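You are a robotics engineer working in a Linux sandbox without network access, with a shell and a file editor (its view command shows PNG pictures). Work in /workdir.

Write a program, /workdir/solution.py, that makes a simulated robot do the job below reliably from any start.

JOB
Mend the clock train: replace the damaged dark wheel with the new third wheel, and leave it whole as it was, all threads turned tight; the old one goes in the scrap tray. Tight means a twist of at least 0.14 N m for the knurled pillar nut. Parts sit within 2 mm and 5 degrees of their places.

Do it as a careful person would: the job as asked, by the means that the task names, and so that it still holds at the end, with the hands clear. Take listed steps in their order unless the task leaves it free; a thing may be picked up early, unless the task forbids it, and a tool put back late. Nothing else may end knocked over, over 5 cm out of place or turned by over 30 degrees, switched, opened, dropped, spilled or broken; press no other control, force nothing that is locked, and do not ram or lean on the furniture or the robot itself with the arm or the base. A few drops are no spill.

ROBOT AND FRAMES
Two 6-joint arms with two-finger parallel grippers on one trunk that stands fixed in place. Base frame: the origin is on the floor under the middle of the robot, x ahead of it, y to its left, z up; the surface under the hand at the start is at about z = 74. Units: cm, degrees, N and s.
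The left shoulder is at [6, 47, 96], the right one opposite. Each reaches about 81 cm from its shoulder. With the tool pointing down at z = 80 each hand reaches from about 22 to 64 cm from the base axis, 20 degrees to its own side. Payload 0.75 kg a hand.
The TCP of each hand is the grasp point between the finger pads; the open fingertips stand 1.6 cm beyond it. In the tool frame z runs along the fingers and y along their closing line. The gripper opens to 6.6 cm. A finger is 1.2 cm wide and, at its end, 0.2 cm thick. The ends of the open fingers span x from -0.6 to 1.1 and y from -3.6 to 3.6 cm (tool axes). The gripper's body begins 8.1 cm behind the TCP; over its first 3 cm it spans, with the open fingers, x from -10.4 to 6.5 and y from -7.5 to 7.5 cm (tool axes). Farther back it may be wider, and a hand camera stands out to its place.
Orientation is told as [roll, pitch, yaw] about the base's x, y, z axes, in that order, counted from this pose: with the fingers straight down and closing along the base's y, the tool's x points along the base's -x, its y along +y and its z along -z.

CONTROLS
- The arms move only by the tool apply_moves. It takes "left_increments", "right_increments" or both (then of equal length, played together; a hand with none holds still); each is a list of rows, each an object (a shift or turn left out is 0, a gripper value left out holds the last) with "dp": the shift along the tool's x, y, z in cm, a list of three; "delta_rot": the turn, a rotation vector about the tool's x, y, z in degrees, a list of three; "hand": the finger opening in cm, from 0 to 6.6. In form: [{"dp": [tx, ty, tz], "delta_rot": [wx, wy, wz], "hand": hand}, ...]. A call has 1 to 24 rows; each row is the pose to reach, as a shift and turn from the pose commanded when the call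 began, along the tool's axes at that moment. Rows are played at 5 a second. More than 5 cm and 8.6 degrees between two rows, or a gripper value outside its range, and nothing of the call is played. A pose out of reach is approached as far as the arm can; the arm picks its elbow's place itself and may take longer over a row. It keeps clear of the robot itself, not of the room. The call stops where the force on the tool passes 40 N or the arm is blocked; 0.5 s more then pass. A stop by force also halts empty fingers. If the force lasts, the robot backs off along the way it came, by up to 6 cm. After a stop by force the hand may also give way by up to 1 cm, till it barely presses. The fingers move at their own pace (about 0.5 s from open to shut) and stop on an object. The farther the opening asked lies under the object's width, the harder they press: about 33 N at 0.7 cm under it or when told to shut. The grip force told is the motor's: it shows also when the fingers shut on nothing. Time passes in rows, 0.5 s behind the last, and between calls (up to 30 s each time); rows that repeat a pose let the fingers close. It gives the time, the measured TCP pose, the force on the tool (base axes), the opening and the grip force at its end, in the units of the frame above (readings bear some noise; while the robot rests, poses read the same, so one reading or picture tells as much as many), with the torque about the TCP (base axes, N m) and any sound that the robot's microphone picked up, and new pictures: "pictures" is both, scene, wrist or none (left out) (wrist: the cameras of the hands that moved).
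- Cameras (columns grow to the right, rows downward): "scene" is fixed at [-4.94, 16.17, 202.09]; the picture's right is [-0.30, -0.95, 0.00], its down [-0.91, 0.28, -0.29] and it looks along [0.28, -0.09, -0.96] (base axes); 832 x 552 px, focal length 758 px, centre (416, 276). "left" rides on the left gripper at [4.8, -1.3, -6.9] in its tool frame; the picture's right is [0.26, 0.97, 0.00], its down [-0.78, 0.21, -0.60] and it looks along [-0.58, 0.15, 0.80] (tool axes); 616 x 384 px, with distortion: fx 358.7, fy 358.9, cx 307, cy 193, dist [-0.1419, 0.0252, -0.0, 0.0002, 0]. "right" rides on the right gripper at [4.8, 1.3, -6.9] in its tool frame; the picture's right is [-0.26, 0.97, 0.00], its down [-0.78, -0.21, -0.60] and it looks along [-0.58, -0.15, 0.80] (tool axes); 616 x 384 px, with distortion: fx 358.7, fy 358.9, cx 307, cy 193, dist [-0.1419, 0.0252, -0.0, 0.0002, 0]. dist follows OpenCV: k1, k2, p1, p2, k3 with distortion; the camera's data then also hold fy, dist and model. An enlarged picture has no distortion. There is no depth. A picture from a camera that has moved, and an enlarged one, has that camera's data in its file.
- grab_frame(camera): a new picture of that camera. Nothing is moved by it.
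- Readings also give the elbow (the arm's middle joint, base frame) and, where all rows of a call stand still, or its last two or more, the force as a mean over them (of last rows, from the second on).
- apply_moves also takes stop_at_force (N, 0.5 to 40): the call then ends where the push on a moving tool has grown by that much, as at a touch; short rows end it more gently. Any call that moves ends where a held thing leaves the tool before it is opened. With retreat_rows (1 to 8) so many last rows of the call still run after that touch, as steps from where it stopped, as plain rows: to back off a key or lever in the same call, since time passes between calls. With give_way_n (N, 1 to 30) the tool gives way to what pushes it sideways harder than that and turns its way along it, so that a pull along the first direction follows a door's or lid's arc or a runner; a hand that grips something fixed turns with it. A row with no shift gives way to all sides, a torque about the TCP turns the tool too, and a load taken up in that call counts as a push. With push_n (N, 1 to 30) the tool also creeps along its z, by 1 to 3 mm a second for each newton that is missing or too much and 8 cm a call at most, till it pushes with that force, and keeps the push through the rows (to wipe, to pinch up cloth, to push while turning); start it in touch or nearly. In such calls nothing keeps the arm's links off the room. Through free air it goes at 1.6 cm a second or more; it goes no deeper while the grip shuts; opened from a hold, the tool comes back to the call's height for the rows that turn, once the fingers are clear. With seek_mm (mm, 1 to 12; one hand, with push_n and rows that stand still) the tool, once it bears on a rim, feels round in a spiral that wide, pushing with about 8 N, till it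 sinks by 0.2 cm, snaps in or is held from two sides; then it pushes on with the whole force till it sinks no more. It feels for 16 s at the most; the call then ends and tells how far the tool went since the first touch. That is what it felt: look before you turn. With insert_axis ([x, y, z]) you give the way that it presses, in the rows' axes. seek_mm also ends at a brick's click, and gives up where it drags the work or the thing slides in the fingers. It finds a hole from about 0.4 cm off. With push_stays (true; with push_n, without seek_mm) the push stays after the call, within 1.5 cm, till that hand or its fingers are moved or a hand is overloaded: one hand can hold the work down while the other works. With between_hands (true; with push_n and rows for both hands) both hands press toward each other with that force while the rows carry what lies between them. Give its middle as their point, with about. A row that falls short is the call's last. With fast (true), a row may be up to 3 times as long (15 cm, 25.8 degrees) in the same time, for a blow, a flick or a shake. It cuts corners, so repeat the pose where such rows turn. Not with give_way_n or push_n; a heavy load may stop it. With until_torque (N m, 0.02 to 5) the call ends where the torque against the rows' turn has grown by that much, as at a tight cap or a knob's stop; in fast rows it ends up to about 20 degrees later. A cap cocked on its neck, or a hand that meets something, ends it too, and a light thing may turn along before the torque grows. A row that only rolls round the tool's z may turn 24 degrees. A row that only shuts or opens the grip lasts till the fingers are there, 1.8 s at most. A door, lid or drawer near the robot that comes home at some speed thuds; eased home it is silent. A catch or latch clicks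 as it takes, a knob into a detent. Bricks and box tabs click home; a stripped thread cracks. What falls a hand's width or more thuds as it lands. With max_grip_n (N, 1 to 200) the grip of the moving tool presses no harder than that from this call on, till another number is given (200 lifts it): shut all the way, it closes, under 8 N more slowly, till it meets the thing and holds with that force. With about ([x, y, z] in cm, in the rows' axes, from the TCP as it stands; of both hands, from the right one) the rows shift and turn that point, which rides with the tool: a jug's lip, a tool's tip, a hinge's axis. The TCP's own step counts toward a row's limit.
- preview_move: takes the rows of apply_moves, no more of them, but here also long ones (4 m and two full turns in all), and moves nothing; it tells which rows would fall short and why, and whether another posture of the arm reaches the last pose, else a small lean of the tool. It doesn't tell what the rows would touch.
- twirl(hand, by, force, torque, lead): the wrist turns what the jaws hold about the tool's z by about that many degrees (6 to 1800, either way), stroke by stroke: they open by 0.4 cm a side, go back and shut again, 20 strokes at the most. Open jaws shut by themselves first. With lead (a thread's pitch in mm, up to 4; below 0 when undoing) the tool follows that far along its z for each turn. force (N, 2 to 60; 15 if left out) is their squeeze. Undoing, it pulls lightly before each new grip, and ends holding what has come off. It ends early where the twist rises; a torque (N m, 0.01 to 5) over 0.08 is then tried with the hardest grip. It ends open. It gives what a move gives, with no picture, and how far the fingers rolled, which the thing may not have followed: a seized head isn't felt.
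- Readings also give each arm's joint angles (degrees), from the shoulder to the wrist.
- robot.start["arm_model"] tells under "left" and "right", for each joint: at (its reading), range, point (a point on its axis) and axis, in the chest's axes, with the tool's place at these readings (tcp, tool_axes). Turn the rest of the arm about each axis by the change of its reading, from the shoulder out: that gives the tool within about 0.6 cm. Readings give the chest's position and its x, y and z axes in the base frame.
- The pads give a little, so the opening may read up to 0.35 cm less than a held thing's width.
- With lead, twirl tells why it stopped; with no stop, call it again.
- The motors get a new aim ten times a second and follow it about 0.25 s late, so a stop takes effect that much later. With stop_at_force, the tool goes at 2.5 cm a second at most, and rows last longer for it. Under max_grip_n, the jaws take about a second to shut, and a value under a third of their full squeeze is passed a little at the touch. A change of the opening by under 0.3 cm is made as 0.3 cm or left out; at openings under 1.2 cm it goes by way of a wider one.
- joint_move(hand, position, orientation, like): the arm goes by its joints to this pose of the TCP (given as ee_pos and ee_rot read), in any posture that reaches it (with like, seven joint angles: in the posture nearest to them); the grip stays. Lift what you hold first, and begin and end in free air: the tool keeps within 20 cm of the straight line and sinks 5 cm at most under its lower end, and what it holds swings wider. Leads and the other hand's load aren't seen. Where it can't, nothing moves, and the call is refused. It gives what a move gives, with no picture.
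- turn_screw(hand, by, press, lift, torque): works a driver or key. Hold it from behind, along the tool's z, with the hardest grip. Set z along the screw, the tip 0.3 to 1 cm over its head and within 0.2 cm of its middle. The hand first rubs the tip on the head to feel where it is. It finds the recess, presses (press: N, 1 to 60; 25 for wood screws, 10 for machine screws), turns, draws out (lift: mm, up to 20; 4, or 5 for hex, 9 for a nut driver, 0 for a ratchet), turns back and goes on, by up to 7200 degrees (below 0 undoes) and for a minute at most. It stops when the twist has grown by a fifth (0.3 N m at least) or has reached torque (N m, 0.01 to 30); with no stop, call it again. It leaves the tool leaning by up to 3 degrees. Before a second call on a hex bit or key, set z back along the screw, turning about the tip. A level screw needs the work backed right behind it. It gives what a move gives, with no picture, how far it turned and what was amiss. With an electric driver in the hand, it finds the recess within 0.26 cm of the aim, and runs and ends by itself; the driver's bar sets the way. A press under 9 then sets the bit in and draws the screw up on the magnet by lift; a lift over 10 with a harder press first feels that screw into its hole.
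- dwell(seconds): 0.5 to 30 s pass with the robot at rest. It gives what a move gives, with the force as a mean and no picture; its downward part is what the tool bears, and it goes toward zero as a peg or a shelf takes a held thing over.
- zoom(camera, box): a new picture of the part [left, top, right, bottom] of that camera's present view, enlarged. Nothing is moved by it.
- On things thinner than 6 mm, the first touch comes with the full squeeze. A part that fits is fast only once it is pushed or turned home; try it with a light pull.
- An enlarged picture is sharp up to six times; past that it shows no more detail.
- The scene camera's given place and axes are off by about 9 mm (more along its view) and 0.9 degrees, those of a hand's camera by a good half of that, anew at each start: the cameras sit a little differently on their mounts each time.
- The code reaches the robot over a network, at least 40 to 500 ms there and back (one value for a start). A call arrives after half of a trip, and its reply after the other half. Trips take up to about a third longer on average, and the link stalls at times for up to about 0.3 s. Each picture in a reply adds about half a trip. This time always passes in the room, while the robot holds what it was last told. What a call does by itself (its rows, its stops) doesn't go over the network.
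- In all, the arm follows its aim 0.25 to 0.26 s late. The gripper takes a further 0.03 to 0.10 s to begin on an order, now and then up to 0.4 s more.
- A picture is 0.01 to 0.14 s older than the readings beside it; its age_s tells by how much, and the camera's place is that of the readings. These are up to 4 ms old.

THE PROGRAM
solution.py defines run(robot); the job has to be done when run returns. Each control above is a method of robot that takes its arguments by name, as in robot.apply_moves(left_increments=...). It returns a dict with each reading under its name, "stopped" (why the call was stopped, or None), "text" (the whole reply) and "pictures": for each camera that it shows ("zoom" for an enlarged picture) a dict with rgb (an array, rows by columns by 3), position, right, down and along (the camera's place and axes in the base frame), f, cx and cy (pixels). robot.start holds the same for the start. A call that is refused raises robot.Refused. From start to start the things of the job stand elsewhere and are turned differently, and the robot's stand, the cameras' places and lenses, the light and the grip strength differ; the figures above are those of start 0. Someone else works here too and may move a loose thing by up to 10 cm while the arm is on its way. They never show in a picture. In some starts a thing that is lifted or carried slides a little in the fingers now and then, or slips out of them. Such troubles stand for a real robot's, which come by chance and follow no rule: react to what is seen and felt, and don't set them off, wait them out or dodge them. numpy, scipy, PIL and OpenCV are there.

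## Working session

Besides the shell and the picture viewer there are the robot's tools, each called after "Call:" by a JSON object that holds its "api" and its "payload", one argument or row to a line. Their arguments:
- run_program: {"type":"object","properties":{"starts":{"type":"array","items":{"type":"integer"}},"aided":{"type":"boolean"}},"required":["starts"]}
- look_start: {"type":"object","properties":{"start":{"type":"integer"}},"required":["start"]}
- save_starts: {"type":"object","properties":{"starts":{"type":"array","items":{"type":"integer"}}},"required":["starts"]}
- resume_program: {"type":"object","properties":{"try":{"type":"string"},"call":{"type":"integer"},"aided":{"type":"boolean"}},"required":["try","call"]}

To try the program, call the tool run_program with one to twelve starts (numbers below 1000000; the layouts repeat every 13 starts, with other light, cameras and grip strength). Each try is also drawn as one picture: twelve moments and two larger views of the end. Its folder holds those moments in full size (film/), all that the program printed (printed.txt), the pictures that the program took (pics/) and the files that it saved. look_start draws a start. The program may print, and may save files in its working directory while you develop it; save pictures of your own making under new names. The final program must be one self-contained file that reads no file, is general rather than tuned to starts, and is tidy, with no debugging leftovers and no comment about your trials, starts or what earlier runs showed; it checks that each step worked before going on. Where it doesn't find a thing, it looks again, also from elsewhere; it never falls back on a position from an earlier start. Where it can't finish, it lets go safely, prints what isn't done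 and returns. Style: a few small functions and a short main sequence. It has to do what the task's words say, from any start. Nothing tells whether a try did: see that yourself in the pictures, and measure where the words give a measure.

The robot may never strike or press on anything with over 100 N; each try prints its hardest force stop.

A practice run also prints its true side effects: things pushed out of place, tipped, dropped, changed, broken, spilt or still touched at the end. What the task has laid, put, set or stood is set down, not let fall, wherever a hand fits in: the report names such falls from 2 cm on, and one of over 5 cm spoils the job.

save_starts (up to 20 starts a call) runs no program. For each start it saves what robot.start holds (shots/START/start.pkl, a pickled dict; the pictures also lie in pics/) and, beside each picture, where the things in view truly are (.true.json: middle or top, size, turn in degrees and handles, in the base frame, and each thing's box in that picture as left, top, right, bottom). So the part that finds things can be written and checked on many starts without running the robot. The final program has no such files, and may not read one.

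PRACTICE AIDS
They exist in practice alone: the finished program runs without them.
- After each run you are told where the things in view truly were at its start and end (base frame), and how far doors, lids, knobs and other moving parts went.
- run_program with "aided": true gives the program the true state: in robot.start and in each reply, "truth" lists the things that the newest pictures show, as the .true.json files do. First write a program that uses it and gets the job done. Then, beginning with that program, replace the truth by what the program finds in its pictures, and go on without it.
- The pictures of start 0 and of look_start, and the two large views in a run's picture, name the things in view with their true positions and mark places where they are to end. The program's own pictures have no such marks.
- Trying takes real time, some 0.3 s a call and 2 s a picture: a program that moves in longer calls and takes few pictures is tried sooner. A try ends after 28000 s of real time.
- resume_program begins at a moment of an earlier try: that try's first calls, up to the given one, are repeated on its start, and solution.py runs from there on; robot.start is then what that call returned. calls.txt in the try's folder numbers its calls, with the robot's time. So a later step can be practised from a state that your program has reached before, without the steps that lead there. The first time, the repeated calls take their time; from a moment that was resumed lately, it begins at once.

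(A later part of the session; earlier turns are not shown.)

```bash
cd /workdir && cat src/10_geom.py src/20_vision.py src/30_shapes.py
```

```text
"""Mends the clock train: changes the damaged third wheel for the new one.

Units are cm, degrees and N. Poses are 4 x 4 matrices. The hands find their true place by fitting the
outlines of the movement, of their own fingers and of the part that they hold to their camera's picture.
"""
import contextlib
import copy
import functools

import cv2
import numpy as np
from scipy.optimize import least_squares
from scipy.spatial.transform import Rotation

UP = np.array([0., 0., 1.])
TOOL_DOWN = np.diag([-1., 1., -1.])


class Failed(Exception):
    """A step did not work."""


class Lost(Failed):
    """A part left the fingers."""


# ---------------------------------------------------------------- geometry

def frame(rotation=np.eye(3), position=(0, 0, 0)):
    pose = np.eye(4)
    pose[:3, :3], pose[:3, 3] = rotation, position
    return pose


def turn(vector):
    return Rotation.from_rotvec(vector, degrees=True).as_matrix()


def turn_of(rotation):
    return Rotation.from_matrix(rotation).as_rotvec(degrees=True)


def inverse(pose):
    return frame(pose[:3, :3].T, -pose[:3, :3].T @ pose[:3, 3])


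def carry(pose, points):
    """Where points of a frame are when it has a pose, or each of several."""
    moved = np.asarray(points, float) @ np.swapaxes(pose[..., :3, :3], -1, -2)
    return moved + (pose[:, None, :3, 3] if pose.ndim == 3 else pose[:3, 3])


def unit(vector):
    return np.asarray(vector, float) / np.linalg.norm(vector)


def heading(degrees):
    return np.array([np.cos(np.radians(degrees)), np.sin(np.radians(degrees)), 0.])


def bearing(vector):
    return np.degrees(np.arctan2(vector[1], vector[0]))


def wrap(degrees):
    return (degrees + 180) % 360 - 180


def angle(a, b):
    return np.degrees(np.arccos(np.clip(unit(a) @ unit(b), -1, 1)))


def shifted(pose, shift):
    return frame(pose[:3, :3], pose[:3, 3] + shift)


def nudged(pose, change):
    """The pose shifted by change[:3] and turned about its own origin by change[3:6]."""
    return frame(turn(change[3:6]) @ pose[:3, :3], pose[:3, 3] + change[:3])


def swung(pose, point, vector):
    """The pose turned about a point."""
    return frame(turn(vector), point - turn(vector) @ point) @ pose


def difference(goal, pose):
    """The change that nudges the pose to the goal."""
    return np.r_[goal[:3, 3] - pose[:3, 3], turn_of(goal[:3, :3] @ pose[:3, :3].T)]


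def spun(degrees, position=(0, 0, 0)):
    return frame(turn(UP * degrees), position)


def tool_pose(position, yaw, lean, point=(0, 0, 0)):
    """A point of the tool is at the position, the closing line is level, and the fingers lean toward the yaw."""
    rotation = turn(UP * yaw) @ turn([0, -lean, 0]) @ TOOL_DOWN
    return frame(rotation, position - rotation @ point)


def yaw_of(pose):
    return bearing(pose[:3, 1]) - 90


def ramp(value, low, high):
    return np.clip((value - low) / (high - low), 0, 1)


# ---------------------------------------------------------------- pictures and outline fitting

class View:
    """A picture without distortion, its camera's pose, and a mask of the pixels that count."""

    def __init__(self, picture, gains=1):
        self.rgb = (picture['rgb'] * gains).astype(np.float32)
        self.valid = np.ones(self.rgb.shape[:2], np.uint8)
        self.f = float(picture['f'])
        self.centre = np.array([picture['cx'], picture['cy']]) - .5
        axes = np.c_[picture['right'], picture['down'], picture['along']]
        self.pose = frame(Rotation.from_matrix(axes).as_matrix(), picture['position'])
        self.contrasts = {}
        if 'dist' in picture:
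            self.straighten(picture)

    def straighten(self, picture):
        lens = np.array([[self.f, 0, self.centre[0]], [0, picture['fy'], self.centre[1]], [0, 0, 1]])
        margin = np.array([40, 24])
        self.centre = self.centre + margin
        plain = np.array([[self.f, 0, self.centre[0]], [0, self.f, self.centre[1]], [0, 0, 1]])
        size = tuple(int(n) for n in self.rgb.shape[1::-1] + 2 * margin)
        maps = cv2.initUndistortRectifyMap(lens, np.array(picture['dist'], float), None, plain, size, cv2.CV_32FC1)
        self.rgb = cv2.remap(self.rgb, *maps, cv2.INTER_CUBIC, borderMode=cv2.BORDER_REPLICATE).clip(0, 255)
        self.valid = cv2.remap(self.valid, *maps, cv2.INTER_NEAREST)

    def balance(self):
        """Gives the cutting mat, the greenest thing on the table, its usual tint; tells the colour gains for that."""
        pixels = self.project(lattice((22, -30, TABLE), (62, 30, TABLE), .7))
        colours = sample(cv2.blur(self.rgb, (3, 3)), pixels)[sample(self.valid, pixels) > 0] + 1
        warmth = colours[:, 0] / colours[:, 1] + (colours[:, 1] < 35)
        mat = np.median(colours[warmth < 1.13 * np.percentile(warmth, 5)], 0)
        gains = np.clip(np.array([.79, 1, .86]) * mat[1] / mat, .75, 1.25)
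        self.rgb *= gains
        return gains

    def pixels(self, points):
        """Where points given in the camera's frame appear."""
        return points[..., :2] / np.maximum(points[..., 2:], .5) * self.f + self.centre

    def ray(self, pixel):
        return self.pose[:3, :3] @ np.r_[(np.asarray(pixel) - self.centre) / self.f, 1]

    def project(self, points):
        """Where points of the room appear."""
        return self.pixels(carry(inverse(self.pose), points))

    def without(self, *shapes):
        """The same view, less what shapes in the room cover."""
        view = copy.copy(self)
        view.valid, view.contrasts = self.valid.copy(), {}
        for _, corners in (solid for shape in shapes for solid in shape.solids):
            if carry(inverse(self.pose), corners)[:, 2].max() > 1:
                paint(view.valid, self.project(corners), 2, 0)
        return view

    def share(self, points, material):
        """How much the visible ones of some points in the room look like a material, on average."""
        pixels = self.project(points)
        seen = sample(self.valid, pixels)
        return np.sum(likeness(sample(self.rgb, pixels), material) * seen) / max(seen.sum(), 1)

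    def colour(self, points):
        """The usual colour at some points in the room, as a material."""
        return ' '.join(f'{value:.0f}' for value in np.median(sample(self.rgb, self.project(points)), 0))

    def contrast(self, material, step):
        """For eight directions, how far the material ends at each pixel of the picture thinned by step."""
        if (material, step) not in self.contrasts:
            like = cv2.blur(likeness(self.rgb, material).astype(np.float32), (step, step))[::step, ::step]
            both = np.dstack([like, self.valid[::step, ::step]])
            sides = np.array([cv2.warpAffine(both, np.c_[np.eye(2), 1.3 * heading(45 * k)[:2]], like.shape[::-1])
                              for k in range(8)])
            inner, outer = sides, np.roll(sides, 4, 0)
            self.contrasts[material, step] = (inner[..., 0] - outer[..., 0]) * inner[..., 1] * outer[..., 1]
        return self.contrasts[material, step]


def sample(image, pixels):
    """The image's values at an array of pixel places; 0 outside it."""
    flat = pixels.reshape(-1, 2).astype(np.float32)
    grid = np.resize(flat, (len(flat) // 1000 + 1, 1000, 2))
    values = cv2.remap(image, grid, None, cv2.INTER_LINEAR)
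    return values.reshape(-1, *image.shape[2:])[:len(flat)].reshape(pixels.shape[:-1] + image.shape[2:])


def likeness(rgb, material):
    """How much each colour looks like the material, from 0 to 1. A material may also be a colour's three numbers."""
    if material.startswith('no '):
        return 1 - likeness(rgb, material[3:])
    if material[0].isdigit():
        return ramp(np.linalg.norm(np.log((rgb + 20) / (np.array(material.split(), float) + 20)), axis=-1), .5, .12)
    red, green, blue = np.moveaxis(np.log(rgb + 4), -1, 0)
    warm, yellow, light = red - green - .03, green - blue - .04, rgb.max(-1)
    tint = np.hypot(warm, yellow)
    if material == 'mat':
        return ramp(warm, -.06, -.16)
    if material == 'wood':
        return ramp(warm, -.1, .05)
    if material == 'red':
        return ramp(warm, .45, .65) * ramp(yellow, .45, .3)
    if material == 'brass':
        glare = ramp(light, 195, 225) * ramp(warm, .17, .1) * ramp(yellow, .13, .22)
        return np.maximum(ramp(yellow, .36, .55) * ramp(light, 35, 60), glare)
    if material == 'bright':
        return np.maximum(likeness(rgb, 'brass'), ramp(rgb[..., :2].min(-1), 200, 230))
    if material == 'dark':
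        return ramp(warm, -.02, .08) * ramp(warm, .65, .45) * ramp(light, 150, 110)
    if material == 'paper':
        return ramp(tint, .3, .16) * ramp(light, 120, 150)
    if material == 'steel':
        return ramp(tint, .3, .16) * ramp(warm, -.17, -.09) * ramp(light, 55, 95)
    if material == 'arbor':
        return ramp(warm, -.19, -.09) * ramp(warm, .6, .4) * ramp(yellow, .26, .14) * ramp(light, 40, 60)
    return ramp(tint, .22, .12) * ramp(light, 125, 85)


class Shape:
    """Convex solids, each a material and its corners. A solid hides those before it in the list.

    One with the material None only hides.
    """

    def __init__(self, solids):
        self.solids = solids
        self.points = np.vstack([corners for _, corners in solids])
        self.ends = np.cumsum([0] + [len(corners) for _, corners in solids])

    def __add__(self, other):
        return Shape(self.solids + other.solids)

    def moved(self, pose):
        return Shape([(material, carry(pose, corners)) for material, corners in self.solids])


def paint(mask, pixels, margin, value):
    hull = cv2.convexHull(pixels.clip(-5000, 5000).round().astype(np.int32))
    cv2.fillConvexPoly(mask, hull, value)
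    if margin:
        cv2.polylines(mask, [hull], True, value, 2 * margin)


class Outline:
    """Probes along the visible outline of a shape whose corners appear at the given pixels."""

    def __init__(self, valid, shape, pixels, spacing=4):
        free = valid.copy()
        rows, self.materials = [np.zeros((0, 4))], [material for material, _ in shape.solids]
        for index in reversed(range(len(shape.solids))):
            own = pixels[shape.ends[index]:shape.ends[index + 1]]
            if self.materials[index]:
                rows.append(self.probes(own, shape.ends[index], index, free, spacing))
            paint(free, own, int(spacing > 3) * 2, 0)
        rows = np.vstack(rows)
        self.first, self.second, self.solid = rows[:, :3].astype(int).T
        self.share = rows[:, 3:]
        along = pixels[self.second] - pixels[self.first]
        self.along = along / np.linalg.norm(along, axis=1, keepdims=True)
        self.normal = self.along[:, ::-1] * [1, -1]

    @staticmethod
    def probes(own, offset, index, free, spacing):
        first = cv2.convexHull(own.astype(np.float32), returnPoints=False)[:, 0]
        second = np.roll(first, -1)
        run = np.r_[0, np.cumsum(np.linalg.norm(own[second] - own[first], axis=1))]
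        steps = np.linspace(0, run[-1], int(np.clip(run[-1] / spacing, 16, 1500)), endpoint=False)
        side = np.searchsorted(run, steps, 'right').clip(1, len(first)) - 1
        share = (steps - run[side]) / np.maximum(np.diff(run)[side], 1e-9)
        at = own[first[side]] + share[:, None] * (own[second[side]] - own[first[side]])
        rows = np.c_[first[side] + offset, second[side] + offset, np.full(len(side), index), share]
        return rows[sample(free, at) > 0]

    def at(self, pixels):
        return pixels[self.first] * (1 - self.share) + pixels[self.second] * self.share

    def likeness(self, colours):
        """For colours in rows, one row a probe: their likeness to that probe's material."""
        result = np.zeros(colours.shape[:-1])
        for index in np.unique(self.solid):
            result[self.solid == index] = likeness(colours[self.solid == index], self.materials[index])
        return result


def find_edges(view, outline, pixels, reach):
    """For each probe, the best edge within reach along its normal, and how sure it is.

    Colours are averaged along the edge in favour of the material, so that a row of teeth reads as its tips.
    """
    at = outline.at(pixels)
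    steps = np.arange(-reach - 3, reach + 4)
    line = at[:, None] + steps[:, None] * outline.normal[:, None]
    strip = sample(view.rgb, line[:, :, None] + np.arange(-4.5, 5, 1.5)[:, None] * outline.along[:, None, None])
    weights = (outline.likeness(strip) ** 2 + .03) * [.2, .3, .6, 1, .6, .3, .2]
    colours = np.sum(strip * weights[..., None], 2) / weights.sum(2)[..., None]
    like = outline.likeness(colours)
    slope = np.linalg.norm(colours[:, 2:] - colours[:, :-2], axis=2) / (colours[:, 1:-1].max(2) + 60)
    inner, outer = np.maximum(like[:, :-6], like[:, 1:-5]), np.minimum(like[:, 6:], like[:, 5:-1])
    peak = (slope[:, 2:-2] >= slope[:, 1:-3]) & (slope[:, 2:-2] >= slope[:, 3:-1])
    score = np.minimum(slope[:, 2:-2], .4) * peak * (inner - outer).clip(0) * sample(view.valid, line[:, 6:])
    best = np.argmax(score * (1 - .5 * (steps[3:-3] / reach) ** 2), 1)
    row = np.arange(len(at))
    before, here, after = (slope[row, best + k] for k in (1, 2, 3))
    fine = ((before - after) / np.minimum(2 * (before + after - 2 * here), -1e-6)).clip(-.5, .5)
    return at + (best - reach + fine)[:, None] * outline.normal, ramp(score[row, best], .01, .08)


class Fit:
    """Fits parameters to outlines. Each term is (view, shape, its corners in the camera's frame by parameters).

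    spread is how far each parameter may lie from 0. After the fit, support is the share of the outline
    that lies on edges, count their number and doubt the parameters' covariance.
    """

    def __init__(self, terms, spread, start=None, reaches=(10, 6, 3, 3)):
        self.terms, self.spread = terms, np.asarray(spread, float)
        self.x = np.zeros(len(spread)) if start is None else np.array(start, float)
        for reach in reaches:
            self.matches = [self.match(term, reach) for term in terms]
            self.solve(max(.7, reach / 5))
        sure = np.concatenate([sure for _, _, sure in self.matches])
        self.count = float(np.sum(sure * (np.abs(self.misses(self.x)) < 1.5)))
        self.support = self.count / max(len(sure), 1)
        self.merit = self.count * self.support

    def match(self, term, reach):
        view, shape, corners = term
        pixels = view.pixels(corners(self.x))
        outline = Outline(cv2.erode(view.valid, np.ones((5, 5), np.uint8), borderValue=0), shape, pixels)
        return (outline, *find_edges(view, outline, pixels, reach))

    def misses(self, x):
        return np.concatenate([np.sum((outline.at(view.pixels(corners(x))) - edges) * outline.normal, 1)
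                               for (view, _, corners), (outline, edges, _) in zip(self.terms, self.matches)])

    def solve(self, tolerance):
        sure = np.concatenate([sure for _, _, sure in self.matches])
        prior, misses = np.diag(self.spread ** -2), self.misses(self.x)
        slopes = np.array([(self.misses(self.x + step) - misses) / 1e-4 for step in np.eye(len(self.x)) * 1e-4]).T
        for _ in range(6):
            weighted = slopes.T * (.15 * sure / (1 + (misses / tolerance) ** 2) / tolerance ** 2)
            self.doubt = np.linalg.inv(weighted @ slopes + prior)
            self.x = self.x - self.doubt @ (weighted @ misses + prior @ self.x)
            misses = self.misses(self.x)


def best_slide(view, shape, pixels, reach, step):
    """The slide across the picture that lays a shape's outline best on its materials' borders, and its score."""
    outline = Outline(np.ones_like(view.valid), shape, pixels, spacing=2 * step)
    span = int(reach / step)
    score = np.zeros((2 * span + 1, 2 * span + 1), np.float32)
    ways = np.round(bearing(outline.normal.T) / 45).astype(int) % 8
    for (x, y), way, solid in zip((outline.at(pixels) / step).round().astype(int) - span, ways, outline.solid):
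        patch = view.contrast(outline.materials[solid], step)[way, max(y, 0):y + 2 * span + 1, max(x, 0):x + 2 * span + 1]
        score[max(-y, 0):, max(-x, 0):][:len(patch), :patch.shape[1]] += patch
    score = cv2.GaussianBlur(score, (3, 3), .7) / (len(ways) + 10)
    return (np.array(np.unravel_index(score.argmax(), score.shape)[::-1]) - span) * step, score.max()


def slide_along_table(view, shape_from, pose, reach):
    """Slides a thing by up to reach cm to where the view shows it best: its score, and its pose there.

    shape_from gives the thing's shape as seen from a point in its own frame.
    """
    shape = shape_from(carry(inverse(pose), view.pose[:3, 3])).moved(pose)
    middle = shape.points.mean(0)
    scale = view.f / max(carry(inverse(view.pose), middle)[2], 5)
    slide, score = best_slide(view, shape, view.project(shape.points), reach * scale, int(.17 * scale + .5) or 1)
    ray = view.ray(view.project(middle) + slide)
    return score, shifted(pose, view.pose[:3, 3] + ray * (middle[2] - view.pose[2, 3]) / ray[2] - middle)


def refine(view, shape_from, pose, pivot, spread, reaches=(8, 5, 3, 3)):
    """Fits a thing's pose, which may change by spread along and about the axes of the pose pivot."""
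    shape = shape_from(carry(inverse(pose), view.pose[:3, 3]))
    before, after = inverse(view.pose) @ pivot, inverse(pivot) @ pose
    points = carry(after, shape.points)
    fit = Fit([(view, shape, lambda x: carry(before @ nudged(np.eye(4), x), points))], spread, reaches=reaches)
    fit.pose = pivot @ nudged(np.eye(4), fit.x) @ after
    return fit


def between_pads(view, shape_from, pose, tool, tilts):
    """The pose of a held thing, which may have slid and tilted between the pads, or None."""
    pads = tool @ frame(position=FINGERTIP - UP * .4)
    fits = [refine(view, shape_from, swung(pose, pads[:3, 3], pads[:3, 1] * tilt), pads, [.3, .05, .3, 1.2, 8, 1.2],
                   (14, 9, 5, 3, 3)) for tilt in tilts]
    fit = max(fits, key=lambda each: each.merit)
    return fit.pose if fit.support > .4 and fit.merit > 15 else None


def candidates(view, shape_from, guesses, reach):
    """The guessed poses, each slid to its best place, the likeliest first."""
    slid = [slide_along_table(view, shape_from, pose, reach) for pose in guesses]
    return [pose for _, pose in sorted(slid, key=lambda each: -each[0])]


def locate(view, shape_from, guesses, reach, spread):
    """The best fit of a thing that lies within reach of one of the guessed poses; the first has the usual tilt."""
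    middle, usual = shape_from(UP * 50).points.mean(0), angle(guesses[0][:3, 2], UP)
    fits = [refine(view, shape_from, pose, frame(position=carry(pose, middle)), spread, (12, 8, 5, 3, 3))
            for pose in candidates(view, shape_from, guesses, reach)[:max(4, len(guesses) // 15)]]
    return max(fits, key=lambda fit: fit.merit * (1 if abs(angle(fit.pose[:3, 2], UP) - usual) < 10 else .75))


# ---------------------------------------------------------------- what the things look like
# The movement's frame: x along the train from the barrel to the escape wheel, z up from the table top.
# A loose part's frame has its origin in the middle of its underside (a wheel's: at its lower pivot's end).

TABLE = 74.0
PLATE_TOP, WHEEL_SEAT, BRIDGE_SEAT, NUT_SEAT, STUD_TOP = 2.2, 1.6, 7.6, 8.0, 8.95
PILLARS = (-8.7, 8.7)
ARBORS = {'barrel': -4.2, 'centre': -.476, 'third': 2.747, 'escape': 5.58}
DISCS = {'barrel': (3.1, .7, 2.5), 'centre': (2.6, 2.8, 3.05), 'third': (2.2, 3.5, 3.75), 'escape': (1.65, 4.2, 4.45)}
TEETH, OPENINGS = .24, {'third': 1.93, 'escape': 1.3}
CORNERS = [(a, b) for a in (-1, 1) for b in (-1, 1)]
FINGERTIP = np.array([.25, 0, 1.6])


def circle(radius, z, x=0., y=0., sides=24):
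    around = np.linspace(0, 2 * np.pi, sides, endpoint=False)
    return np.c_[x + radius * np.cos(around), y + radius * np.sin(around), np.full(sides, z)]


def cylinder(radius, low, high, x=0., y=0., sides=24):
    return np.vstack([circle(radius, z, x, y, sides) for z in (low, high)])


def slab(half_x, half_y, rounding, low, high):
    return np.vstack([cylinder(rounding, low, high, a * (half_x - rounding), b * (half_y - rounding))
                      for a, b in CORNERS])


def lattice(low, high, spacing=1.3):
    """Points that fill a box."""
    axes = [np.linspace(a, b, int(np.ceil((b - a) / spacing)) + 1) for a, b in zip(low, high)]
    return np.stack(np.meshgrid(*axes), -1).reshape(-1, 3)


GRIPPER_BODY = np.vstack([lattice((-3.5, -7.5, -12), (3.5, 7.5, -8), 2), lattice((-10.4, -2.6, -14), (-4, 2.6, -9.7), 2),
                          lattice((3.5, -2.8, -8.5), (6.5, 2.8, -6)), lattice((-4, -4, -24), (6, 4, -14), 4)])


@functools.cache
def finger_points(gap):
    """Points on both fingers, in the tool's frame."""
    points = []
    for z in np.r_[1.6:-2:-.4, -2:-8:-1]:
        low, high, thick = (np.interp(z, [-4.5, -1.4, 1.6], values)
                            for values in ([-2.3, -1.07, -.25], [2.2, 1.42, .75], [3, 1.33, .15]))
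        points += [(x, side * (gap / 2 + y), z) for x in np.linspace(low, high, 5)
                   for y in (0, thick / 2, thick) for side in (-1, 1)]
    return np.array(points)


def fingers_shape(gap):
    """The last 3 cm of both fingers, in the tool's frame; what lies behind only hides."""
    solids = []
    for side in (-1, 1):
        tip = [(x, y, 1.6) for x in (-.25, .75) for y in (0, .15)]
        rear = [(-1.07, .17, -1.4), (1.3, .17, -1.4), (-1.07, 1.33, -1.4), (1.42, 1.33, -1.4)]
        root = [(x, y, z) for x in (-1.3, 1.6) for y in (0, 1.7) for z in (-1.1, -2.5)]
        root += [(x, y, -4.5) for x in (-2.3, 2.2) for y in (0, 3)]
        for material, corners in (('black', tip + rear), (None, root)):
            solids.append((material, (np.array(corners) + [0, gap / 2, 0]) * [1, side, 1]))
    return Shape(solids)


def jewels_shape(eye=None):
    return Shape([('steel', circle(.38, .4, x)) for x in ARBORS.values()])


def bridge_shape():
    return Shape([('bright', slab(9.7, 1, .99, 0, .4))]) + jewels_shape()


def nut_shape(eye=None):
    """Only its top counts, since its side mirrors what is around."""
    top = np.vstack([circle(1.02, 1.4, sides=48), circle(1.05, 1.2, sides=48)])
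    return Shape([(None, cylinder(.65, 0, .3)), ('steel', top), ('no steel', circle(.325, 1.4))])


def wheel_shape(name, material, eye):
    """A wheel as seen from a point: the nearer solids come last."""
    radius, low, high = DISCS[name]
    lower = [('arbor', cylinder(.15, 0, .6)), ('arbor', cylinder(.3, .6, low - .9)),
             ('arbor', cylinder(.47, low - .9, low - .2))]
    upper = [(None, cylinder(.5, high, high + .25)), ('arbor', cylinder(.3, high + .25, 6)),
             ('arbor', cylinder(.15, 6, 6.4))]
    disc, toward = [(material, cylinder(radius + TEETH, low, high, sides=48))], unit(eye - UP * low)
    if abs(toward[2]) > .35:
        opening = circle(OPENINGS[name], low, sides=48)
        opening[opening[:, :2] @ toward[:2] * toward[2] > 0, 2] = high
        disc.append(('no ' + material, opening))
    return Shape(lower + disc + upper if toward[2] > 0 else upper[::-1] + disc + lower[::-1])


def movement_shape(fitted):
    """The movement with those of 'third', 'escape', 'bridge' and the nuts (named by their x) that are fitted."""
    solids = [('wood', slab(11.2, 5.48, .15, 0, 1))]
    solids += [('steel', circle(.36, 1.15, a * 10.4, b * 4.7)) for a, b in CORNERS]
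    solids += [('brass', slab(10, 4.2, 1, 1.8, PLATE_TOP))]
    solids += [('steel', circle(.36, PLATE_TOP, a * 8.6, b * 3)) for a, b in CORNERS]
    wheels = [name for name in ARBORS if name in fitted | {'barrel', 'centre'}]
    solids += [('no brass', circle(.17, PLATE_TOP, ARBORS[name])) for name in ARBORS if name not in wheels]
    for name in wheels:
        radius, low, high = DISCS[name]
        solids += [(None, cylinder(radius + TEETH, WHEEL_SEAT + low, WHEEL_SEAT + high, ARBORS[name])),
                   (None, cylinder(.35, PLATE_TOP, 8.2, ARBORS[name]))]
    solids += [(None, cylinder(.7, PLATE_TOP, BRIDGE_SEAT, x)) for x in PILLARS]
    if 'bridge' in fitted:
        solids += bridge_shape().moved(frame(position=UP * BRIDGE_SEAT)).solids
    for x in PILLARS:
        stud = np.vstack([cylinder(.3, NUT_SEAT, STUD_TOP - .1, x), circle(.22, STUD_TOP, x)])
        solids += [(None, cylinder(1.15, NUT_SEAT, 9.4, x)) if x in fitted else ('steel', stud)]
    return Shape(solids)
```

```bash
cd /workdir && cat src/50_bench.py src/60_workshop.py
```

```text
# ---------------------------------------------------------------- the things and the table

class Thing:
    """Something on the table: it has a shape, the rests in which it may lie, and a pose once it is found."""
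    rests, pose, half_height, wobble, feet, least_edges = (np.eye(4),), None, 0, (1, 1, 8), np.zeros((1, 3)), 50

    def guesses(self, place):
        """The ways in which it may lie at a place."""
        return [spun(azimuth, (*place[:2], TABLE)) @ rest for rest in self.rests for azimuth in self.azimuths]

    def middle(self, pose):
        return carry(pose, UP * self.half_height)

    def tallies(self, view, pose):
        """Whether a view bears out a pose in which its outline fits."""
        return True

    @property
    def bulk(self):
        """The room that it takes up."""
        return self.shape(UP * 50).moved(self.pose)


class Movement(Thing):
    name, azimuths = 'movement', range(0, 180, 8)

    def __init__(self):
        self.fitted = {'third', 'escape', 'bridge', *PILLARS}

    def shape(self, eye):
        return movement_shape(self.fitted)


class Tray(Thing):
    name, azimuths, floor = 'scrap tray', range(0, 180, 15), .4

    def shape(self, eye):
        return Shape([('red', slab(5.5, 6.5, .4, 0, 2.4))])

    def holds(self, place):
        return np.all(np.abs(carry(inverse(self.pose), place)[:2]) < (5, 6))

    @property
    def bulk(self):
        walls = [slab(.3, 6.5, .1, 0, 2.4) + (side * 5.2, 0, 0) for side in (-1, 1)]
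        walls += [slab(5.5, .3, .1, 0, 2.4) + (0, side * 6.2, 0) for side in (-1, 1)]
        return Shape([('red', solid) for solid in walls + [slab(5.5, 6.5, .4, 0, self.floor)]]).moved(self.pose)


class Part(Thing):
    """A part of the movement, with the ways to hold it. A grasp is the tool's pose in the part's frame.

    Held at one of its leans, the part can be fitted; the other holds only serve to move it. It meets its hole
    or stud at the height entry over its seat, and is clear of all at the height lift. The fingers dig so much
    deeper than the grasp, if nothing is in their way.
    """
    spins = seat_spins = range(0, 360, 15)
    other_holds, twist, sidestep, dig, step_back = (), 1.5, 0, 0, 5

    def __init__(self, name, key, movement, place):
        self.name, self.key = name, key
        self.pose = self.seat = movement.pose @ frame(position=place)
        self.fitted = True

    @property
    def seated(self):
        """Its pose while it is fitted."""
        return self.seat

    def grasp(self, spin, lean, height=None):
        point = self.pad_point(lean)
        corner = (FINGERTIP + (.5, 0, 0) - point)[[0, 2]] @ heading(90 - abs(lean))[:2]
        return tool_pose(UP * (height or self.lowest_hold + corner), spin, lean, point)

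    def pad_point(self, lean):
        return FINGERTIP

    def tipping(self, grasp):
        """How it is turned from its usual rest as it is set down with a grasp."""
        return np.eye(4)

    def blindness(self, poses):
        """How badly the camera would make the part out over its seat, from each of the tool poses."""
        return 0

    def seen_in(self, hand, view, pose):
        """Its pose, which is about the given one, as the camera of the hand that holds it shows it; or None."""
        view = view.without(fingers_shape(hand.gap).moved(hand.pose))
        return between_pads(view, self.shape, pose, hand.pose, (0, -10, 10))


class Nut(Part):
    """undone counts its turns from tight; after so many TURNS it only rests on its stud."""
    PITCH, TURNS, undone = .1, 6, 0
    shape = staticmethod(nut_shape)
    width, opening, lowest_hold, half_height, least_edges = 2.16, 3.3, .27, .7, 20
    entry, lift, leans, azimuths = STUD_TOP - NUT_SEAT, 3., (0, 15, 23, 30, 37), (0,)
    footprint = circle(1.7, 0)

    @property
    def seated(self):
        return shifted(self.seat, UP * self.PITCH * np.clip(self.undone, 0, self.TURNS))

    def pad_point(self, lean):
        """Leaning pads reach past the stud, so that the knurl lies on them with all its height."""
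        return FINGERTIP + (lean / 100, 0, 0)

    def seen_in(self, hand, view, pose):
        """Only its top shows well, which tells the line of sight but neither the distance nor a tilt."""
        colour, middle = view.colour(carry(pose, circle(.68, 1.4))), carry(pose, UP * 1.4)
        top = Shape([(colour, circle(1, 1.4)), ('no ' + colour, circle(.32, 1.4))]).moved(pose)
        slide, score = best_slide(view, top, view.project(top.points), 25, 1)
        eye = view.pose[:3, 3]
        seen = eye + unit(view.ray(view.project(middle) + slide)) * np.linalg.norm(middle - eye)
        return shifted(pose, seen - middle) if score > .2 else None


class Bridge(Part):
    width, opening, lowest_hold, half_height = 2., 3.4, .05, .2
    entry, lift, leans, azimuths = STUD_TOP - BRIDGE_SEAT, 4.5, (0, 12, 24), range(0, 360, 6)
    spins, seat_spins, twist, dig = (0, 180), (0,), .5, .4
    footprint = np.vstack([lattice((-9.7, -1, 0), (9.7, 1, 0)), lattice((-1, -1.8, 0), (1, 1.8, 0))])

    def shape(self, eye):
        return bridge_shape() + Shape([('no bright', circle(.17, .4, x)) for x in ARBORS.values()])

    def tallies(self, view, pose):
        """Its long edges fit anywhere along it, so the hole of each jewel in view has to be dark."""
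        return max(view.share(carry(pose, circle(.06, .4, x)), 'bright') for x in ARBORS.values()) < .5

    def seen_in(self, hand, view, pose):
        """Its edges are lost against the brass behind it, but its jewels always show between the fingers."""
        return between_pads(view, jewels_shape, pose, hand.pose, (0, -4, 4, -8, 8, -13, 13, -18, 18))


class Wheel(Part):
    width, opening, half_height, wobble, sidestep, step_back, least_edges = .6, 1.6, 3.3, (10, 10, 10), .2, 0, 62
    entry, lift, leans, azimuths = PLATE_TOP - WHEEL_SEAT, 8., (27, 34, 20), range(0, 360, 10)
    other_holds = [(lean, None) for lean in (-27, -45, -60, 45, 60)] + [(way * lean, 1.5) for lean in (88, 105, 120) for way in (-1, 1)]
    footprint = np.vstack([lattice((-3, -.8, 0), (3, .8, 0)), lattice((-1, -2.5, 0), (1.8, 2.5, 0))])

    def __init__(self, name, key, movement, material='brass'):
        super().__init__(name, key, movement, (ARBORS[key], 0, WHEEL_SEAT))
        radius, low, high = DISCS[key]
        self.material, self.lowest_hold = material, high + .5
        self.feet = np.vstack([circle(.15, 0), cylinder(radius, low, high), UP * 6.6])
        self.rests = [self.lying(tilt, height) for tilt, height in (
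            (np.degrees(np.arctan2(low, radius - .15)), .13), (np.degrees(np.arctan2(6.6 - high, -radius)), None),
            (30, .1), (45, .1))]

    @staticmethod
    def lying(tilt, height):
        """The wheel tipped over by so much, with its middle over the origin; on its top pivot without a height."""
        axis = turn([0, tilt, 0])[:, 2]
        return frame(turn([0, tilt, 0]), (-3.3 * axis[0], 0, -6.6 * axis[2] if height is None else height))

    def shape(self, eye):
        return wheel_shape(self.key, self.material, eye)

    def pad_point(self, lean):
        """The more the arbor crosses the pads, the farther back it has to lie."""
        return FINGERTIP - UP * max(56 - abs(90 - abs(lean)), 0) / 100

    def tipping(self, grasp):
        """Held from beyond its lower end, it is set on its rim, and tips into its rest by itself."""
        radius, low, _ = DISCS[self.key]
        return swung(np.eye(4), np.array([radius, 0, low]), (0, 20 * (grasp[2, 2] > .1), 0))

    def blindness(self, poses):
        """Seen along the train, it has brass behind it."""
        return 1.5 * (poses[:, :3, 1] @ self.seat[:3, 1]) ** 4


class Bench:
    """The table as the scene camera shows it, in square cells: the mat, and how high the leaflets may stand."""
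    CELL, CORNER, SIZE = .25, np.array([0, -70]), (380, 560)

    def __init__(self, view, movement):
        self.places = np.dstack(np.mgrid[:self.SIZE[0], :self.SIZE[1]]) * self.CELL + self.CORNER
        pixels = view.project(np.dstack([self.places, np.full(self.SIZE, TABLE)]))
        colours, seen = sample(view.rgb, pixels), sample(view.valid, pixels)
        mat, paper = (likeness(colours, name) * seen > .5 for name in ('mat', 'paper'))
        offsets, away = self.places - movement[:2, 3], movement[:2, 1] * np.sign(movement[:2, 1] @ movement[:2, 3])
        self.mat = self.closed(mat, 3)
        self.leaflets = self.slopes(self.closed(paper & (offsets @ away > 6), 5), offsets)

    @staticmethod
    def closed(mask, size):
        return cv2.morphologyEx(mask.astype(np.uint8), cv2.MORPH_CLOSE, np.ones((size, size), np.uint8))

    def slopes(self, paper, offsets):
        """Each large sheet of paper is taken for a leaflet that rises steeply from its edge nearest the movement."""
        heights = np.zeros(self.SIZE)
        for contour in cv2.findContours(paper, cv2.RETR_EXTERNAL, cv2.CHAIN_APPROX_SIMPLE)[0]:
            if cv2.contourArea(contour) * self.CELL ** 2 > 150:
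                inside = self.closed(cv2.fillPoly(np.zeros_like(paper), [contour], 1), 41) > 0
                nearest = offsets[inside][np.linalg.norm(offsets[inside], axis=1).argmin()]
                heights[inside] = np.clip(2.9 * (offsets[inside] - nearest) @ unit(nearest), 1, 28)
        return heights

    def cells(self, points):
        return np.clip((points[..., :2] - self.CORNER) / self.CELL + .5, 0, np.array(self.SIZE) - 1).astype(int)

    def read(self, layer, points):
        cells = self.cells(points)
        return layer[cells[..., 0], cells[..., 1]]

    def widened(self, layer, by):
        return cv2.dilate(layer, np.ones((2 * round(by / self.CELL) + 1,) * 2, np.uint8))


class Relief:
    """The bench with the known shapes on it, as the gripper has to keep clear of it, with so much to spare.

    room is how far the free mat reaches round each cell. The fingers keep over the known heights, and the
    gripper's body over the rough ones, which allow for clutter wherever there is no mat.
    """
    CLUTTER = 3.

    def __init__(self, bench, shapes, spare):
        self.bench, self.spare, tops = bench, spare, np.zeros(bench.SIZE, np.float32)
        solids = [corners for shape in shapes for _, corners in shape.solids]
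        for corners in sorted(solids, key=lambda corners: corners[:, 2].max()):
            paint(tops, bench.cells(corners)[:, ::-1], 0, corners[:, 2].max() - TABLE)
        self.room = cv2.distanceTransform(bench.mat * (tops == 0), cv2.DIST_L2, 5) * bench.CELL
        tops = np.maximum(tops, bench.leaflets)
        tops[bench.places[..., 0] < TRUNK_FRONT - 1] = TRUNK_TOP - TABLE
        self.known = bench.widened(tops, .25 + spare)
        self.rough = bench.widened(np.maximum(tops, self.CLUTTER * (self.room == 0)), 1 + spare)

    def height_over(self, layer, points):
        return np.min(points[..., 2] - self.bench.read(layer, points), -1) - TABLE

    def clears(self, poses, gap, margin=-.1):
        """Whether the gripper keeps over what is under it, at a pose or at each of several."""
        fingers = self.height_over(self.known, carry(poses, finger_points(round(gap, 1))))
        return np.minimum(fingers, self.height_over(self.rough, carry(poses, GRIPPER_BODY)) - .9 - self.spare) > margin

    def allows(self, hand, pose, gap, margin=-.1, bend=17):
        """Whether a hand can take a pose with its elbow and wrist bent, and clear of the things and the robot."""
        joints = hand.joints_for(pose) if self.clears(pose, gap, margin) else None
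        return joints is not None and joints[2] > bend + 4 * self.spare and joints[4] > 12 and hand.clear_of_trunk(joints, gap)

    def workable(self, hand, pose, part, rise):
        """Whether a hand can come down on a part from so high."""
        return self.allows(hand, pose, part.opening) and self.allows(hand, shifted(pose, UP * rise), part.opening, bend=14)

    def passable(self, hand, start, end):
        """Whether the way between two sets of joint angles leads through free air."""
        points = np.vstack([hand.lowest_points(), GRIPPER_BODY])
        return all(self.height_over(self.rough, carry(hand.pose_at(joints), points)) > 1.2
                   and hand.clear_of_trunk(joints, hand.gap) for joints in np.linspace(start, end, 25)[1:-1])


# ---------------------------------------------------------------- finding things and moving about

class Workshop:
    """Both hands, the things on the table, and the ways to look and to move. One hand works at a time."""
    SEARCH_PLACES = [(x, y) for x in (32, 54) for y in (-24, 0, 24)]

    def __init__(self, robot):
        self.robot, self.busy, self.parts = robot, None, []
        self.camera_fix, self.gains = np.eye(4), np.ones(3)
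        self.hands = [Hand(robot, side) for side in ('right', 'left')]
        self.movement, self.tray = Movement(), Tray()

    def survey(self):
        """Finds the movement, the tray and the free mat, and lets each hand learn where it truly is."""
        for hand in self.hands:
            hand.jump(hand.home)
        view = self.overview()
        self.gains = view.balance()
        self.bench = Bench(view, spun(90, (*np.mean(self.SEARCH_PLACES, 0), TABLE)))
        seen = self.search(self.movement)
        self.movement.pose = spun(bearing(seen[:3, 0]), (*seen[:2, 3], TABLE))
        self.camera_fix = self.movement.pose @ inverse(seen)
        self.tray.pose = self.search(self.tray)
        self.bench = Bench(self.overview(), self.movement.pose)
        self.hands = [hand for hand in self.hands[::-1] if self.calibrate(hand)]
        if not self.hands:
            raise Failed('no hand camera shows the movement')

    def viewpoints(self, hand, target):
        """The poses from which a hand's camera sees a point from afar."""
        point = hand.mount[:3, 3] + 28 * hand.mount[:3, :3] @ unit([0, -.1, 1])
        poses = [tool_pose(target, bearing(target - hand.chain.shoulder) + yaw, lean, point)
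                 for lean in (-8, 4, 16) for yaw in (-15, 15, -40, 40)]
        relief = self.relief()
        return [pose for pose in poses if relief.allows(hand, pose, hand.gap, 5, 25)]

    def calibrate(self, hand):
        """Looks at the movement, if need be from several places; tells whether it was made out."""
        for pose in self.viewpoints(hand, carry(self.movement.pose, UP * 4))[:4]:
            self.travel(hand, pose)
            view = hand.picture()
            hand.gains = hand.gains * view.balance()
            if hand.find_mount(view) and hand.sight(view, self.movement.bulk):
                self.check_direction(view)
                return True
        return False

    def check_direction(self, view):
        """Turns the movement's frame round if the bridge's jewels lie the other way."""
        rings = np.vstack([circle(.3, NUT_SEAT, x) for x in ARBORS.values()])
        self.movement.pose = max((self.movement.pose @ spun(half) for half in (0, 180)),
                                 key=lambda pose: view.share(carry(pose, rings), 'no brass'))

    def loose_parts(self):
        return [part for part in self.parts if not part.fitted and all(hand.part is not part for hand in self.hands)]

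    def others(self, thing=None):
        """The shapes of all that stands on the table, but for one thing and what the hands hold."""
        self.movement.fitted = {part.key for part in self.parts if part.fitted} if self.parts else self.movement.fitted
        things = [self.movement, self.tray] + self.loose_parts()
        shapes = [each.bulk for each in things if each is not thing and each.pose is not None]
        if thing in self.parts and thing.fitted:
            shapes[0] = movement_shape(self.movement.fitted - {thing.key}).moved(self.movement.pose)
        return shapes

    def relief(self, thing=None, spare=0):
        return Relief(self.bench, self.others(thing), spare)

    def scene_view(self, reply):
        view = View(next(iter(reply['pictures'].values())), self.gains)
        view.pose = self.camera_fix @ view.pose
        return view

    def overview(self):
        self.park()
        return self.scene_view(self.robot.grab_frame(camera='scene'))

    def close_up(self, overview, place, radius=14):
        self.park()
        size = np.array(overview.valid.shape[::-1])
        half = np.minimum(size / size[1] * radius * overview.f / np.linalg.norm(place - overview.pose[:3, 3]), size / 2)
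        middle = np.clip(overview.project(place), half, size - half)
        return self.scene_view(self.robot.zoom(camera='scene', box=np.r_[middle - half, middle + half].astype(int).tolist()))

    def masked(self, view, thing):
        """A view less the things that could be taken for the given one."""
        solids = [solid for shape in self.others(thing) for solid in shape.solids if solid[0] not in ('wood', 'red')]
        return view.without(Shape(solids)) if solids else view

    def spot(self, view, thing, place, reach):
        """The pose of a thing that a view shows within reach of a place, or None."""
        spread = [1, 1, 1.2, 1, 1, 6] if thing is self.movement else [.8, .8, .6, *thing.wobble]
        view = self.masked(view, thing)
        fit = locate(view, thing.shape, thing.guesses(place), reach, spread)
        if fit.support < .5 or fit.count < thing.least_edges or not thing.tallies(view, fit.pose):
            return None
        sight_line = thing.middle(fit.pose) - view.pose[:3, 3]
        return fit.pose if thing is self.movement else self.grounded(thing, fit.pose, sight_line)

    def grounded(self, thing, pose, way):
        """The pose slid along a line till the thing rests on the table or in the tray."""
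        ground = TABLE + self.tray.floor * (thing is not self.tray and self.tray.holds(thing.middle(pose)))
        return shifted(pose, way * (ground - carry(pose, thing.feet)[:, 2].min()) / way[2])

    def outlooks(self):
        """The scene camera's view, then the hands' from place to place; each with its places and a closer look."""
        overview = self.overview()
        yield overview, self.SEARCH_PLACES, lambda place: self.close_up(overview, place)
        for place in self.SEARCH_PLACES:
            options = [(hand, pose) for hand in self.hands for pose in self.viewpoints(hand, np.r_[place, TABLE])[:1]]
            if options:
                hand, pose = min(options, key=lambda option: abs(option[0].chain.shoulder[1] - place[1]))
                self.travel(hand, pose)
                view = hand.unhidden(hand.picture())
                yield view, [place], lambda _: view

    def search(self, thing):
        """Looks for a thing all over the table, and gives its pose."""
        for view, places, closer in self.outlooks():
            guesses, tried = [pose for place in places for pose in thing.guesses(place)], []
            for pose in candidates(self.masked(view, thing), thing.shape, guesses, 13):
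                place = thing.middle(pose)
                if len(tried) < len(places) + 1 and all(np.linalg.norm(place - other) > 3 for other in tried):
                    tried.append(place)
                    found = self.spot(closer(place), thing, place, 3)
                    if found is not None:
                        return found
        raise Failed(f'the {thing.name} is nowhere to be seen')

    def review(self, things):
        """Finds things anew, in case they were moved. One that does not show keeps its last place."""
        view = self.overview()
        for thing in things:
            place = thing.middle(thing.pose)
            seen = self.spot(self.close_up(view, place), thing, place, 4)
            with contextlib.suppress(Failed):
                thing.pose = self.search(thing) if seen is None else seen

    def look(self, hand):
        """A picture of a hand's camera; the hand's place is corrected by what it shows of the movement."""
        view = hand.picture()
        hand.sight(view, self.others()[0])
        return view

    def raised(self, hand, pose, height):
        """The pose lifted till fingers and load are at a height, and drawn in as far as the arm's length demands."""
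        pose = shifted(pose, UP * max(0, height - carry(pose, hand.lowest_points()).min(0)[2]))
        for _ in range(12):
            joints = hand.joints_for(pose)
            if joints is not None and joints[2] > 14:
                break
            pose = shifted(pose, .6 * unit((hand.chain.shoulder - pose[:3, 3]) * [1, 1, 0]))
        return pose

    def lift(self, hand, by):
        hand.line(self.raised(hand, shifted(hand.pose, UP * by), TABLE), speed=1.5)

    def travel(self, hand, goal, gap=None):
        """Takes a hand to a pose: up, over whatever lies between, and down."""
        if self.busy is not hand:
            self.park()
        self.busy, relief = hand, self.relief()
        for height in (86, 91, 97, 103):
            first, second = (self.raised(hand, pose, height) for pose in (hand.pose, goal))
            up, top = hand.straight(hand.pose, first, hand.joints), hand.joints_for(second)
            down = None if top is None else hand.straight(second, goal, top)
            if up and down and relief.passable(hand, up[-1], top):
                return hand.follow(up + [top] + down, gap=gap)
        raise Failed(f'the {hand.side} hand finds no free way')

    def come_over(self, hand, part, goal, gap=None):
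        """Takes a hand over a part's place. Leaning over a stud, its camera sees little, so it first looks from farther back."""
        back = shifted(goal, goal[:3, 2] * [-18, -18, 0] + UP)
        on_stud = isinstance(part, Nut) and (part.fitted or hand.part is part)
        if on_stud and angle(goal[:3, 2], -UP) > 10 and self.relief().allows(hand, back, hand.gap):
            self.travel(hand, back, gap)
            self.look(hand)
        self.travel(hand, goal, gap)

    def park(self):
        """Takes the hand that is at work out of the way."""
        if self.busy:
            self.travel(self.busy, self.busy.home)
            self.busy = None
```

```bash
cd /workdir && cat src/70_plan.py src/90_main.py
```

```text
# ---------------------------------------------------------------- planning
# A hold is (its effort, hand, lean, height): one way to have a part in the fingers, whatever the spin.

HOVER, SPARES, STEADY_BEND = 4., (1.25, .5, 0), 40


def effort(hand, poses):
    """How awkward a tool pose, or each of several, is for an arm; infinite out of its reach."""
    slack = hand.chain.slack(poses)
    twist = wrap(bearing(poses[..., :3, 1].T) - 90 - bearing((poses[..., :3, 3] - hand.chain.shoulder).T))
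    lean, roll = np.degrees([np.arccos(-poses[..., 2, 2].clip(-1, 1)), np.arcsin(np.abs(poses[..., 2, 1]).clip(0, 1))])
    return np.where(slack > .5, lean / 40 + (twist / 110) ** 2 + roll / 15 + np.maximum(0, 4 - slack) / 3, np.inf)


def sweep(relief, hand, nut, lean):
    """The first and the last spin of the widest stroke that a hand can give a nut; a stretched arm would be unsteady."""
    outward = bearing(carry(inverse(nut.seat), hand.chain.shoulder)) + 180
    runs = [[outward]]
    for spin in outward + np.arange(-160, 161, 5):
        if relief.allows(hand, nut.seat @ nut.grasp(spin, lean), nut.opening, bend=STEADY_BEND):
            runs[-1].append(spin)
        else:
            runs.append([spin + 5])
    widest = max(runs, key=len)
    return widest[min(1, len(widest) - 1)], widest[-1]


def seat_poses(relief, hand, part, hold):
    """The tool poses that put a held part on its seat, each with its effort, the easiest first."""
    poses = np.array([part.seat @ spun(spin) @ inverse(hold) for spin in part.seat_spins])
    efforts = effort(hand, poses) + part.blindness(poses)
    for index in np.argsort(efforts):
        if efforts[index] < np.inf and relief.workable(hand, poses[index], part, part.lift):
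            yield efforts[index], poses[index]


def fitting_holds(shop, part):
    """The holds in which a part can be taken from its seat or put on it."""
    holds, relief = [], shop.relief(part)
    for hand in shop.hands:
        for rank, lean in enumerate(part.leans):
            if isinstance(part, Nut):
                first, last = sweep(relief, hand, part, lean)
                midway = effort(hand, part.seat @ part.grasp((first + last) / 2, lean))
                efforts = [600 / (last - first) + lean / 25 + midway] if last - first > 35 else []
            else:
                efforts = [next(seat_poses(relief, hand, part, inverse(part.grasp(spin, lean))), [np.inf])[0] + rank / 2
                           for spin in part.spins[:2]]
            holds += [(min(efforts), hand, lean, None)] if min(efforts, default=np.inf) < np.inf else []
    if not holds:
        raise Failed(f'the seat of the {part.name} is out of reach')
    return sorted(holds, key=lambda hold: hold[0])


def all_holds(shop, part):
    ways = [(lean, None) for lean in part.leans] + list(part.other_holds)
    return [(0, hand, *way) for hand in shop.hands for way in ways]


def grasps(relief, part, pose, holds, spins):
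    """Each hold and grasp with which a part can be taken from a pose, the easiest first."""
    options = [(hold, part.grasp(spin, *hold[2:])) for hold in holds for spin in spins]
    efforts = [hold[0] + effort(hold[1], pose @ grasp) for hold, grasp in options]
    for index in np.argsort(efforts):
        hold, grasp = options[index]
        if efforts[index] < np.inf and relief.workable(hold[1], pose @ grasp, part, part.lift if part.fitted and pose is part.pose else HOVER):
            yield hold, grasp


def lying_poses(shop, relief, part, in_tray):
    """All poses in which a part could be laid in the tray, or on free mat; and the drawbacks of each."""
    bench, poses, drawbacks = shop.bench, [], []
    free = np.insert(bench.places[::6, ::6][relief.room[::6, ::6] > 1], 2, TABLE, axis=1)
    places = carry(shop.tray.pose, [UP * shop.tray.floor]) if in_tray else free
    for azimuth in bearing(shop.movement.pose[:3, 0]) + np.arange(0, 360, 15):
        room = bench.read(relief.room, places[:, None] + carry(spun(azimuth), part.footprint)).min(1) + in_tray
        poses += [spun(azimuth, place) @ part.rests[0] for place in places[room > .6]]
        drawbacks += list((1 / room.clip(.6, 4) + np.linalg.norm(places - part.seat[:3, 3], axis=1) / 20)[room > .6])
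    return np.reshape(poses, (-1, 4, 4)), np.array(drawbacks)


def resting_pose(shop, hand, part, grasp, holds, spare):
    """Where a hand best lays a part: on the mat, for one of the holds to take it again; without any, in the tray."""
    relief = shop.relief(part, spare)
    lying, drawbacks = lying_poses(shop, relief, part, not holds)
    takers = [(extra, other, lying @ part.grasp(half, *way)) for extra, other, *way in holds for half in (0, 180)]
    later = np.array([extra + effort(other, poses) for extra, other, poses in takers] or [0 * drawbacks])
    poses = np.concatenate([lying @ part.tipping(grasp) @ spun(half - yaw_of(grasp)) for half in (0, 180)])
    poses[:, 2, 3] += np.clip(TABLE - carry(poses @ grasp, finger_points(part.opening)[:60])[..., 2].min(1), 0, 1.7)
    efforts = effort(hand, poses @ grasp) + np.tile(drawbacks + later.min(0), 2)
    order = np.argsort(efforts)[:np.isfinite(efforts).sum()]
    for batch in np.array_split(order, len(order) // 200 + 1):
        batch = batch[relief.clears(poses[batch] @ grasp, part.opening)]
        places = batch % max(len(lying), 1)
        clear = [relief.clears(taken[places], part.opening) & (cost[places] < later.min(0)[places] + 1.5)
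                 for (_, _, taken), cost in zip(takers, later)]
        for index in batch[np.any(clear, 0)][:20] if holds else batch:
            if relief.workable(hand, poses[index] @ grasp, part, HOVER) and (
                    not holds or any(grasps(relief, part, lying[index % len(lying)], holds, (0, 180)))):
                return poses[index]
    return None


def first_move(shop, part, holds, next_holds):
    """A hand and grasp, of the holds, with which a part can be taken and then laid for the next holds."""
    for spare in SPARES:
        useless = []
        for hold, grasp in grasps(shop.relief(part, 0 if part.fitted else min(spare, .5)), part, part.pose, holds, part.spins):
            if hold not in useless and resting_pose(shop, hold[1], part, grasp, next_holds, spare) is not None:
                return hold[1], grasp
            useless.append(hold)
    raise Failed(f'the {part.name} cannot be taken from where it is')


def last_move(shop, hand, holds):
    """The pose in which a hand is to lay its part, and the grasp; at a pinch it is laid askew, or for any hold."""
    part, grasp = hand.part, inverse(hand.hold)
    options = [(grasp, holds, spare) for spare in SPARES]
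    options += [(grasp @ swung(np.eye(4), FINGERTIP, (0, tilt, 0)), holds, 0) for tilt in (5, -5, 10, -10)]
    for grasp, takers, spare in options + [(grasp, all_holds(shop, part), 0)]:
        pose = resting_pose(shop, hand, part, grasp, takers, spare)
        if pose is not None:
            return pose, grasp
    raise Failed(f'there is no place to lay the {part.name}')


# ---------------------------------------------------------------- the job

def list_parts(shop):
    """The nuts, the bridge, the escape wheel and the damaged wheel in the order in which they come out; the new wheel."""
    movement = shop.movement
    shop.parts = [Nut(f'{end} pillar nut', x, movement, (x, 0, NUT_SEAT)) for end, x in zip(('first', 'second'), PILLARS)]
    shop.parts += [Bridge('train bridge', 'bridge', movement, (0, 0, BRIDGE_SEAT)), Wheel('escape wheel', 'escape', movement),
                   Wheel('damaged wheel', 'third', movement, 'dark'), Wheel('new wheel', 'third', movement)]
    new = shop.parts[-1]
    new.fitted, new.pose = False, None
    new.pose = shop.search(new)
    return shop.parts


def take_out(shop, part):
    bring(shop, part, fitting_holds(shop, part))


def scrap(shop, part):
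    """Lays a part in the tray and looks whether it is there."""
    for _ in range(3):
        bring(shop, part, [])
        shop.review([shop.tray, part])
        if shop.tray.holds(part.middle(part.pose)):
            return
    raise Failed(f'the {part.name} does not stay in the tray')


def back_off(shop):
    """Opens the hand that is at work, and lifts it clear."""
    hand = shop.busy
    hand.part = None
    hand.grip(max(hand.gap + 1, 2) if hand.gap < 3 else hand.gap)
    hand.line(shop.raised(hand, hand.pose, 86), speed=1.5, free=False)


def persist(shop, step, part):
    """Does a step; where the part slips away, finds it again and begins anew."""
    for _ in range(3):
        try:
            return step(shop, part)
        except Lost as trouble:
            print(f'Trying again: {trouble}.')
            back_off(shop)
            part.fitted = False
            try:
                part.pose = shop.search(part)
            except Failed:
                part.fitted, part.pose = True, part.seated
    raise Failed(f'the {part.name} keeps slipping away')


def leave_off(shop):
    """Lays down what is held, and takes the hand out of the way."""
    hand = shop.busy
    if hand and hand.part:
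        hand.line(shop.raised(hand, hand.pose, 86), speed=1.5, free=False)
        lay(shop, hand, all_holds(shop, hand.part))
    elif hand:
        back_off(shop)
    shop.park()


def run(robot):
    shop, undone = Workshop(robot), ['find the parts and mend the train']
    try:
        shop.survey()
        first_nut, second_nut, bridge, escape, damaged, new = list_parts(shop)
        steps = [(take_out, part) for part in (first_nut, second_nut, bridge, escape)] + [(scrap, damaged)]
        steps += [(fit, part) for part in (new, escape, bridge, second_nut, first_nut)]
        undone = [f'{step.__name__.replace("_", " ")} the {part.name}' for step, part in steps]
        for step, part in steps:
            persist(shop, step, part)
            undone.pop(0)
        shop.park()
    except (Failed, robot.Refused) as trouble:
        print(f'Stopped: {trouble}. Not done: {", ".join(undone) or "park the hand"}.')
        with contextlib.suppress(Failed, robot.Refused):
            leave_off(shop)
```

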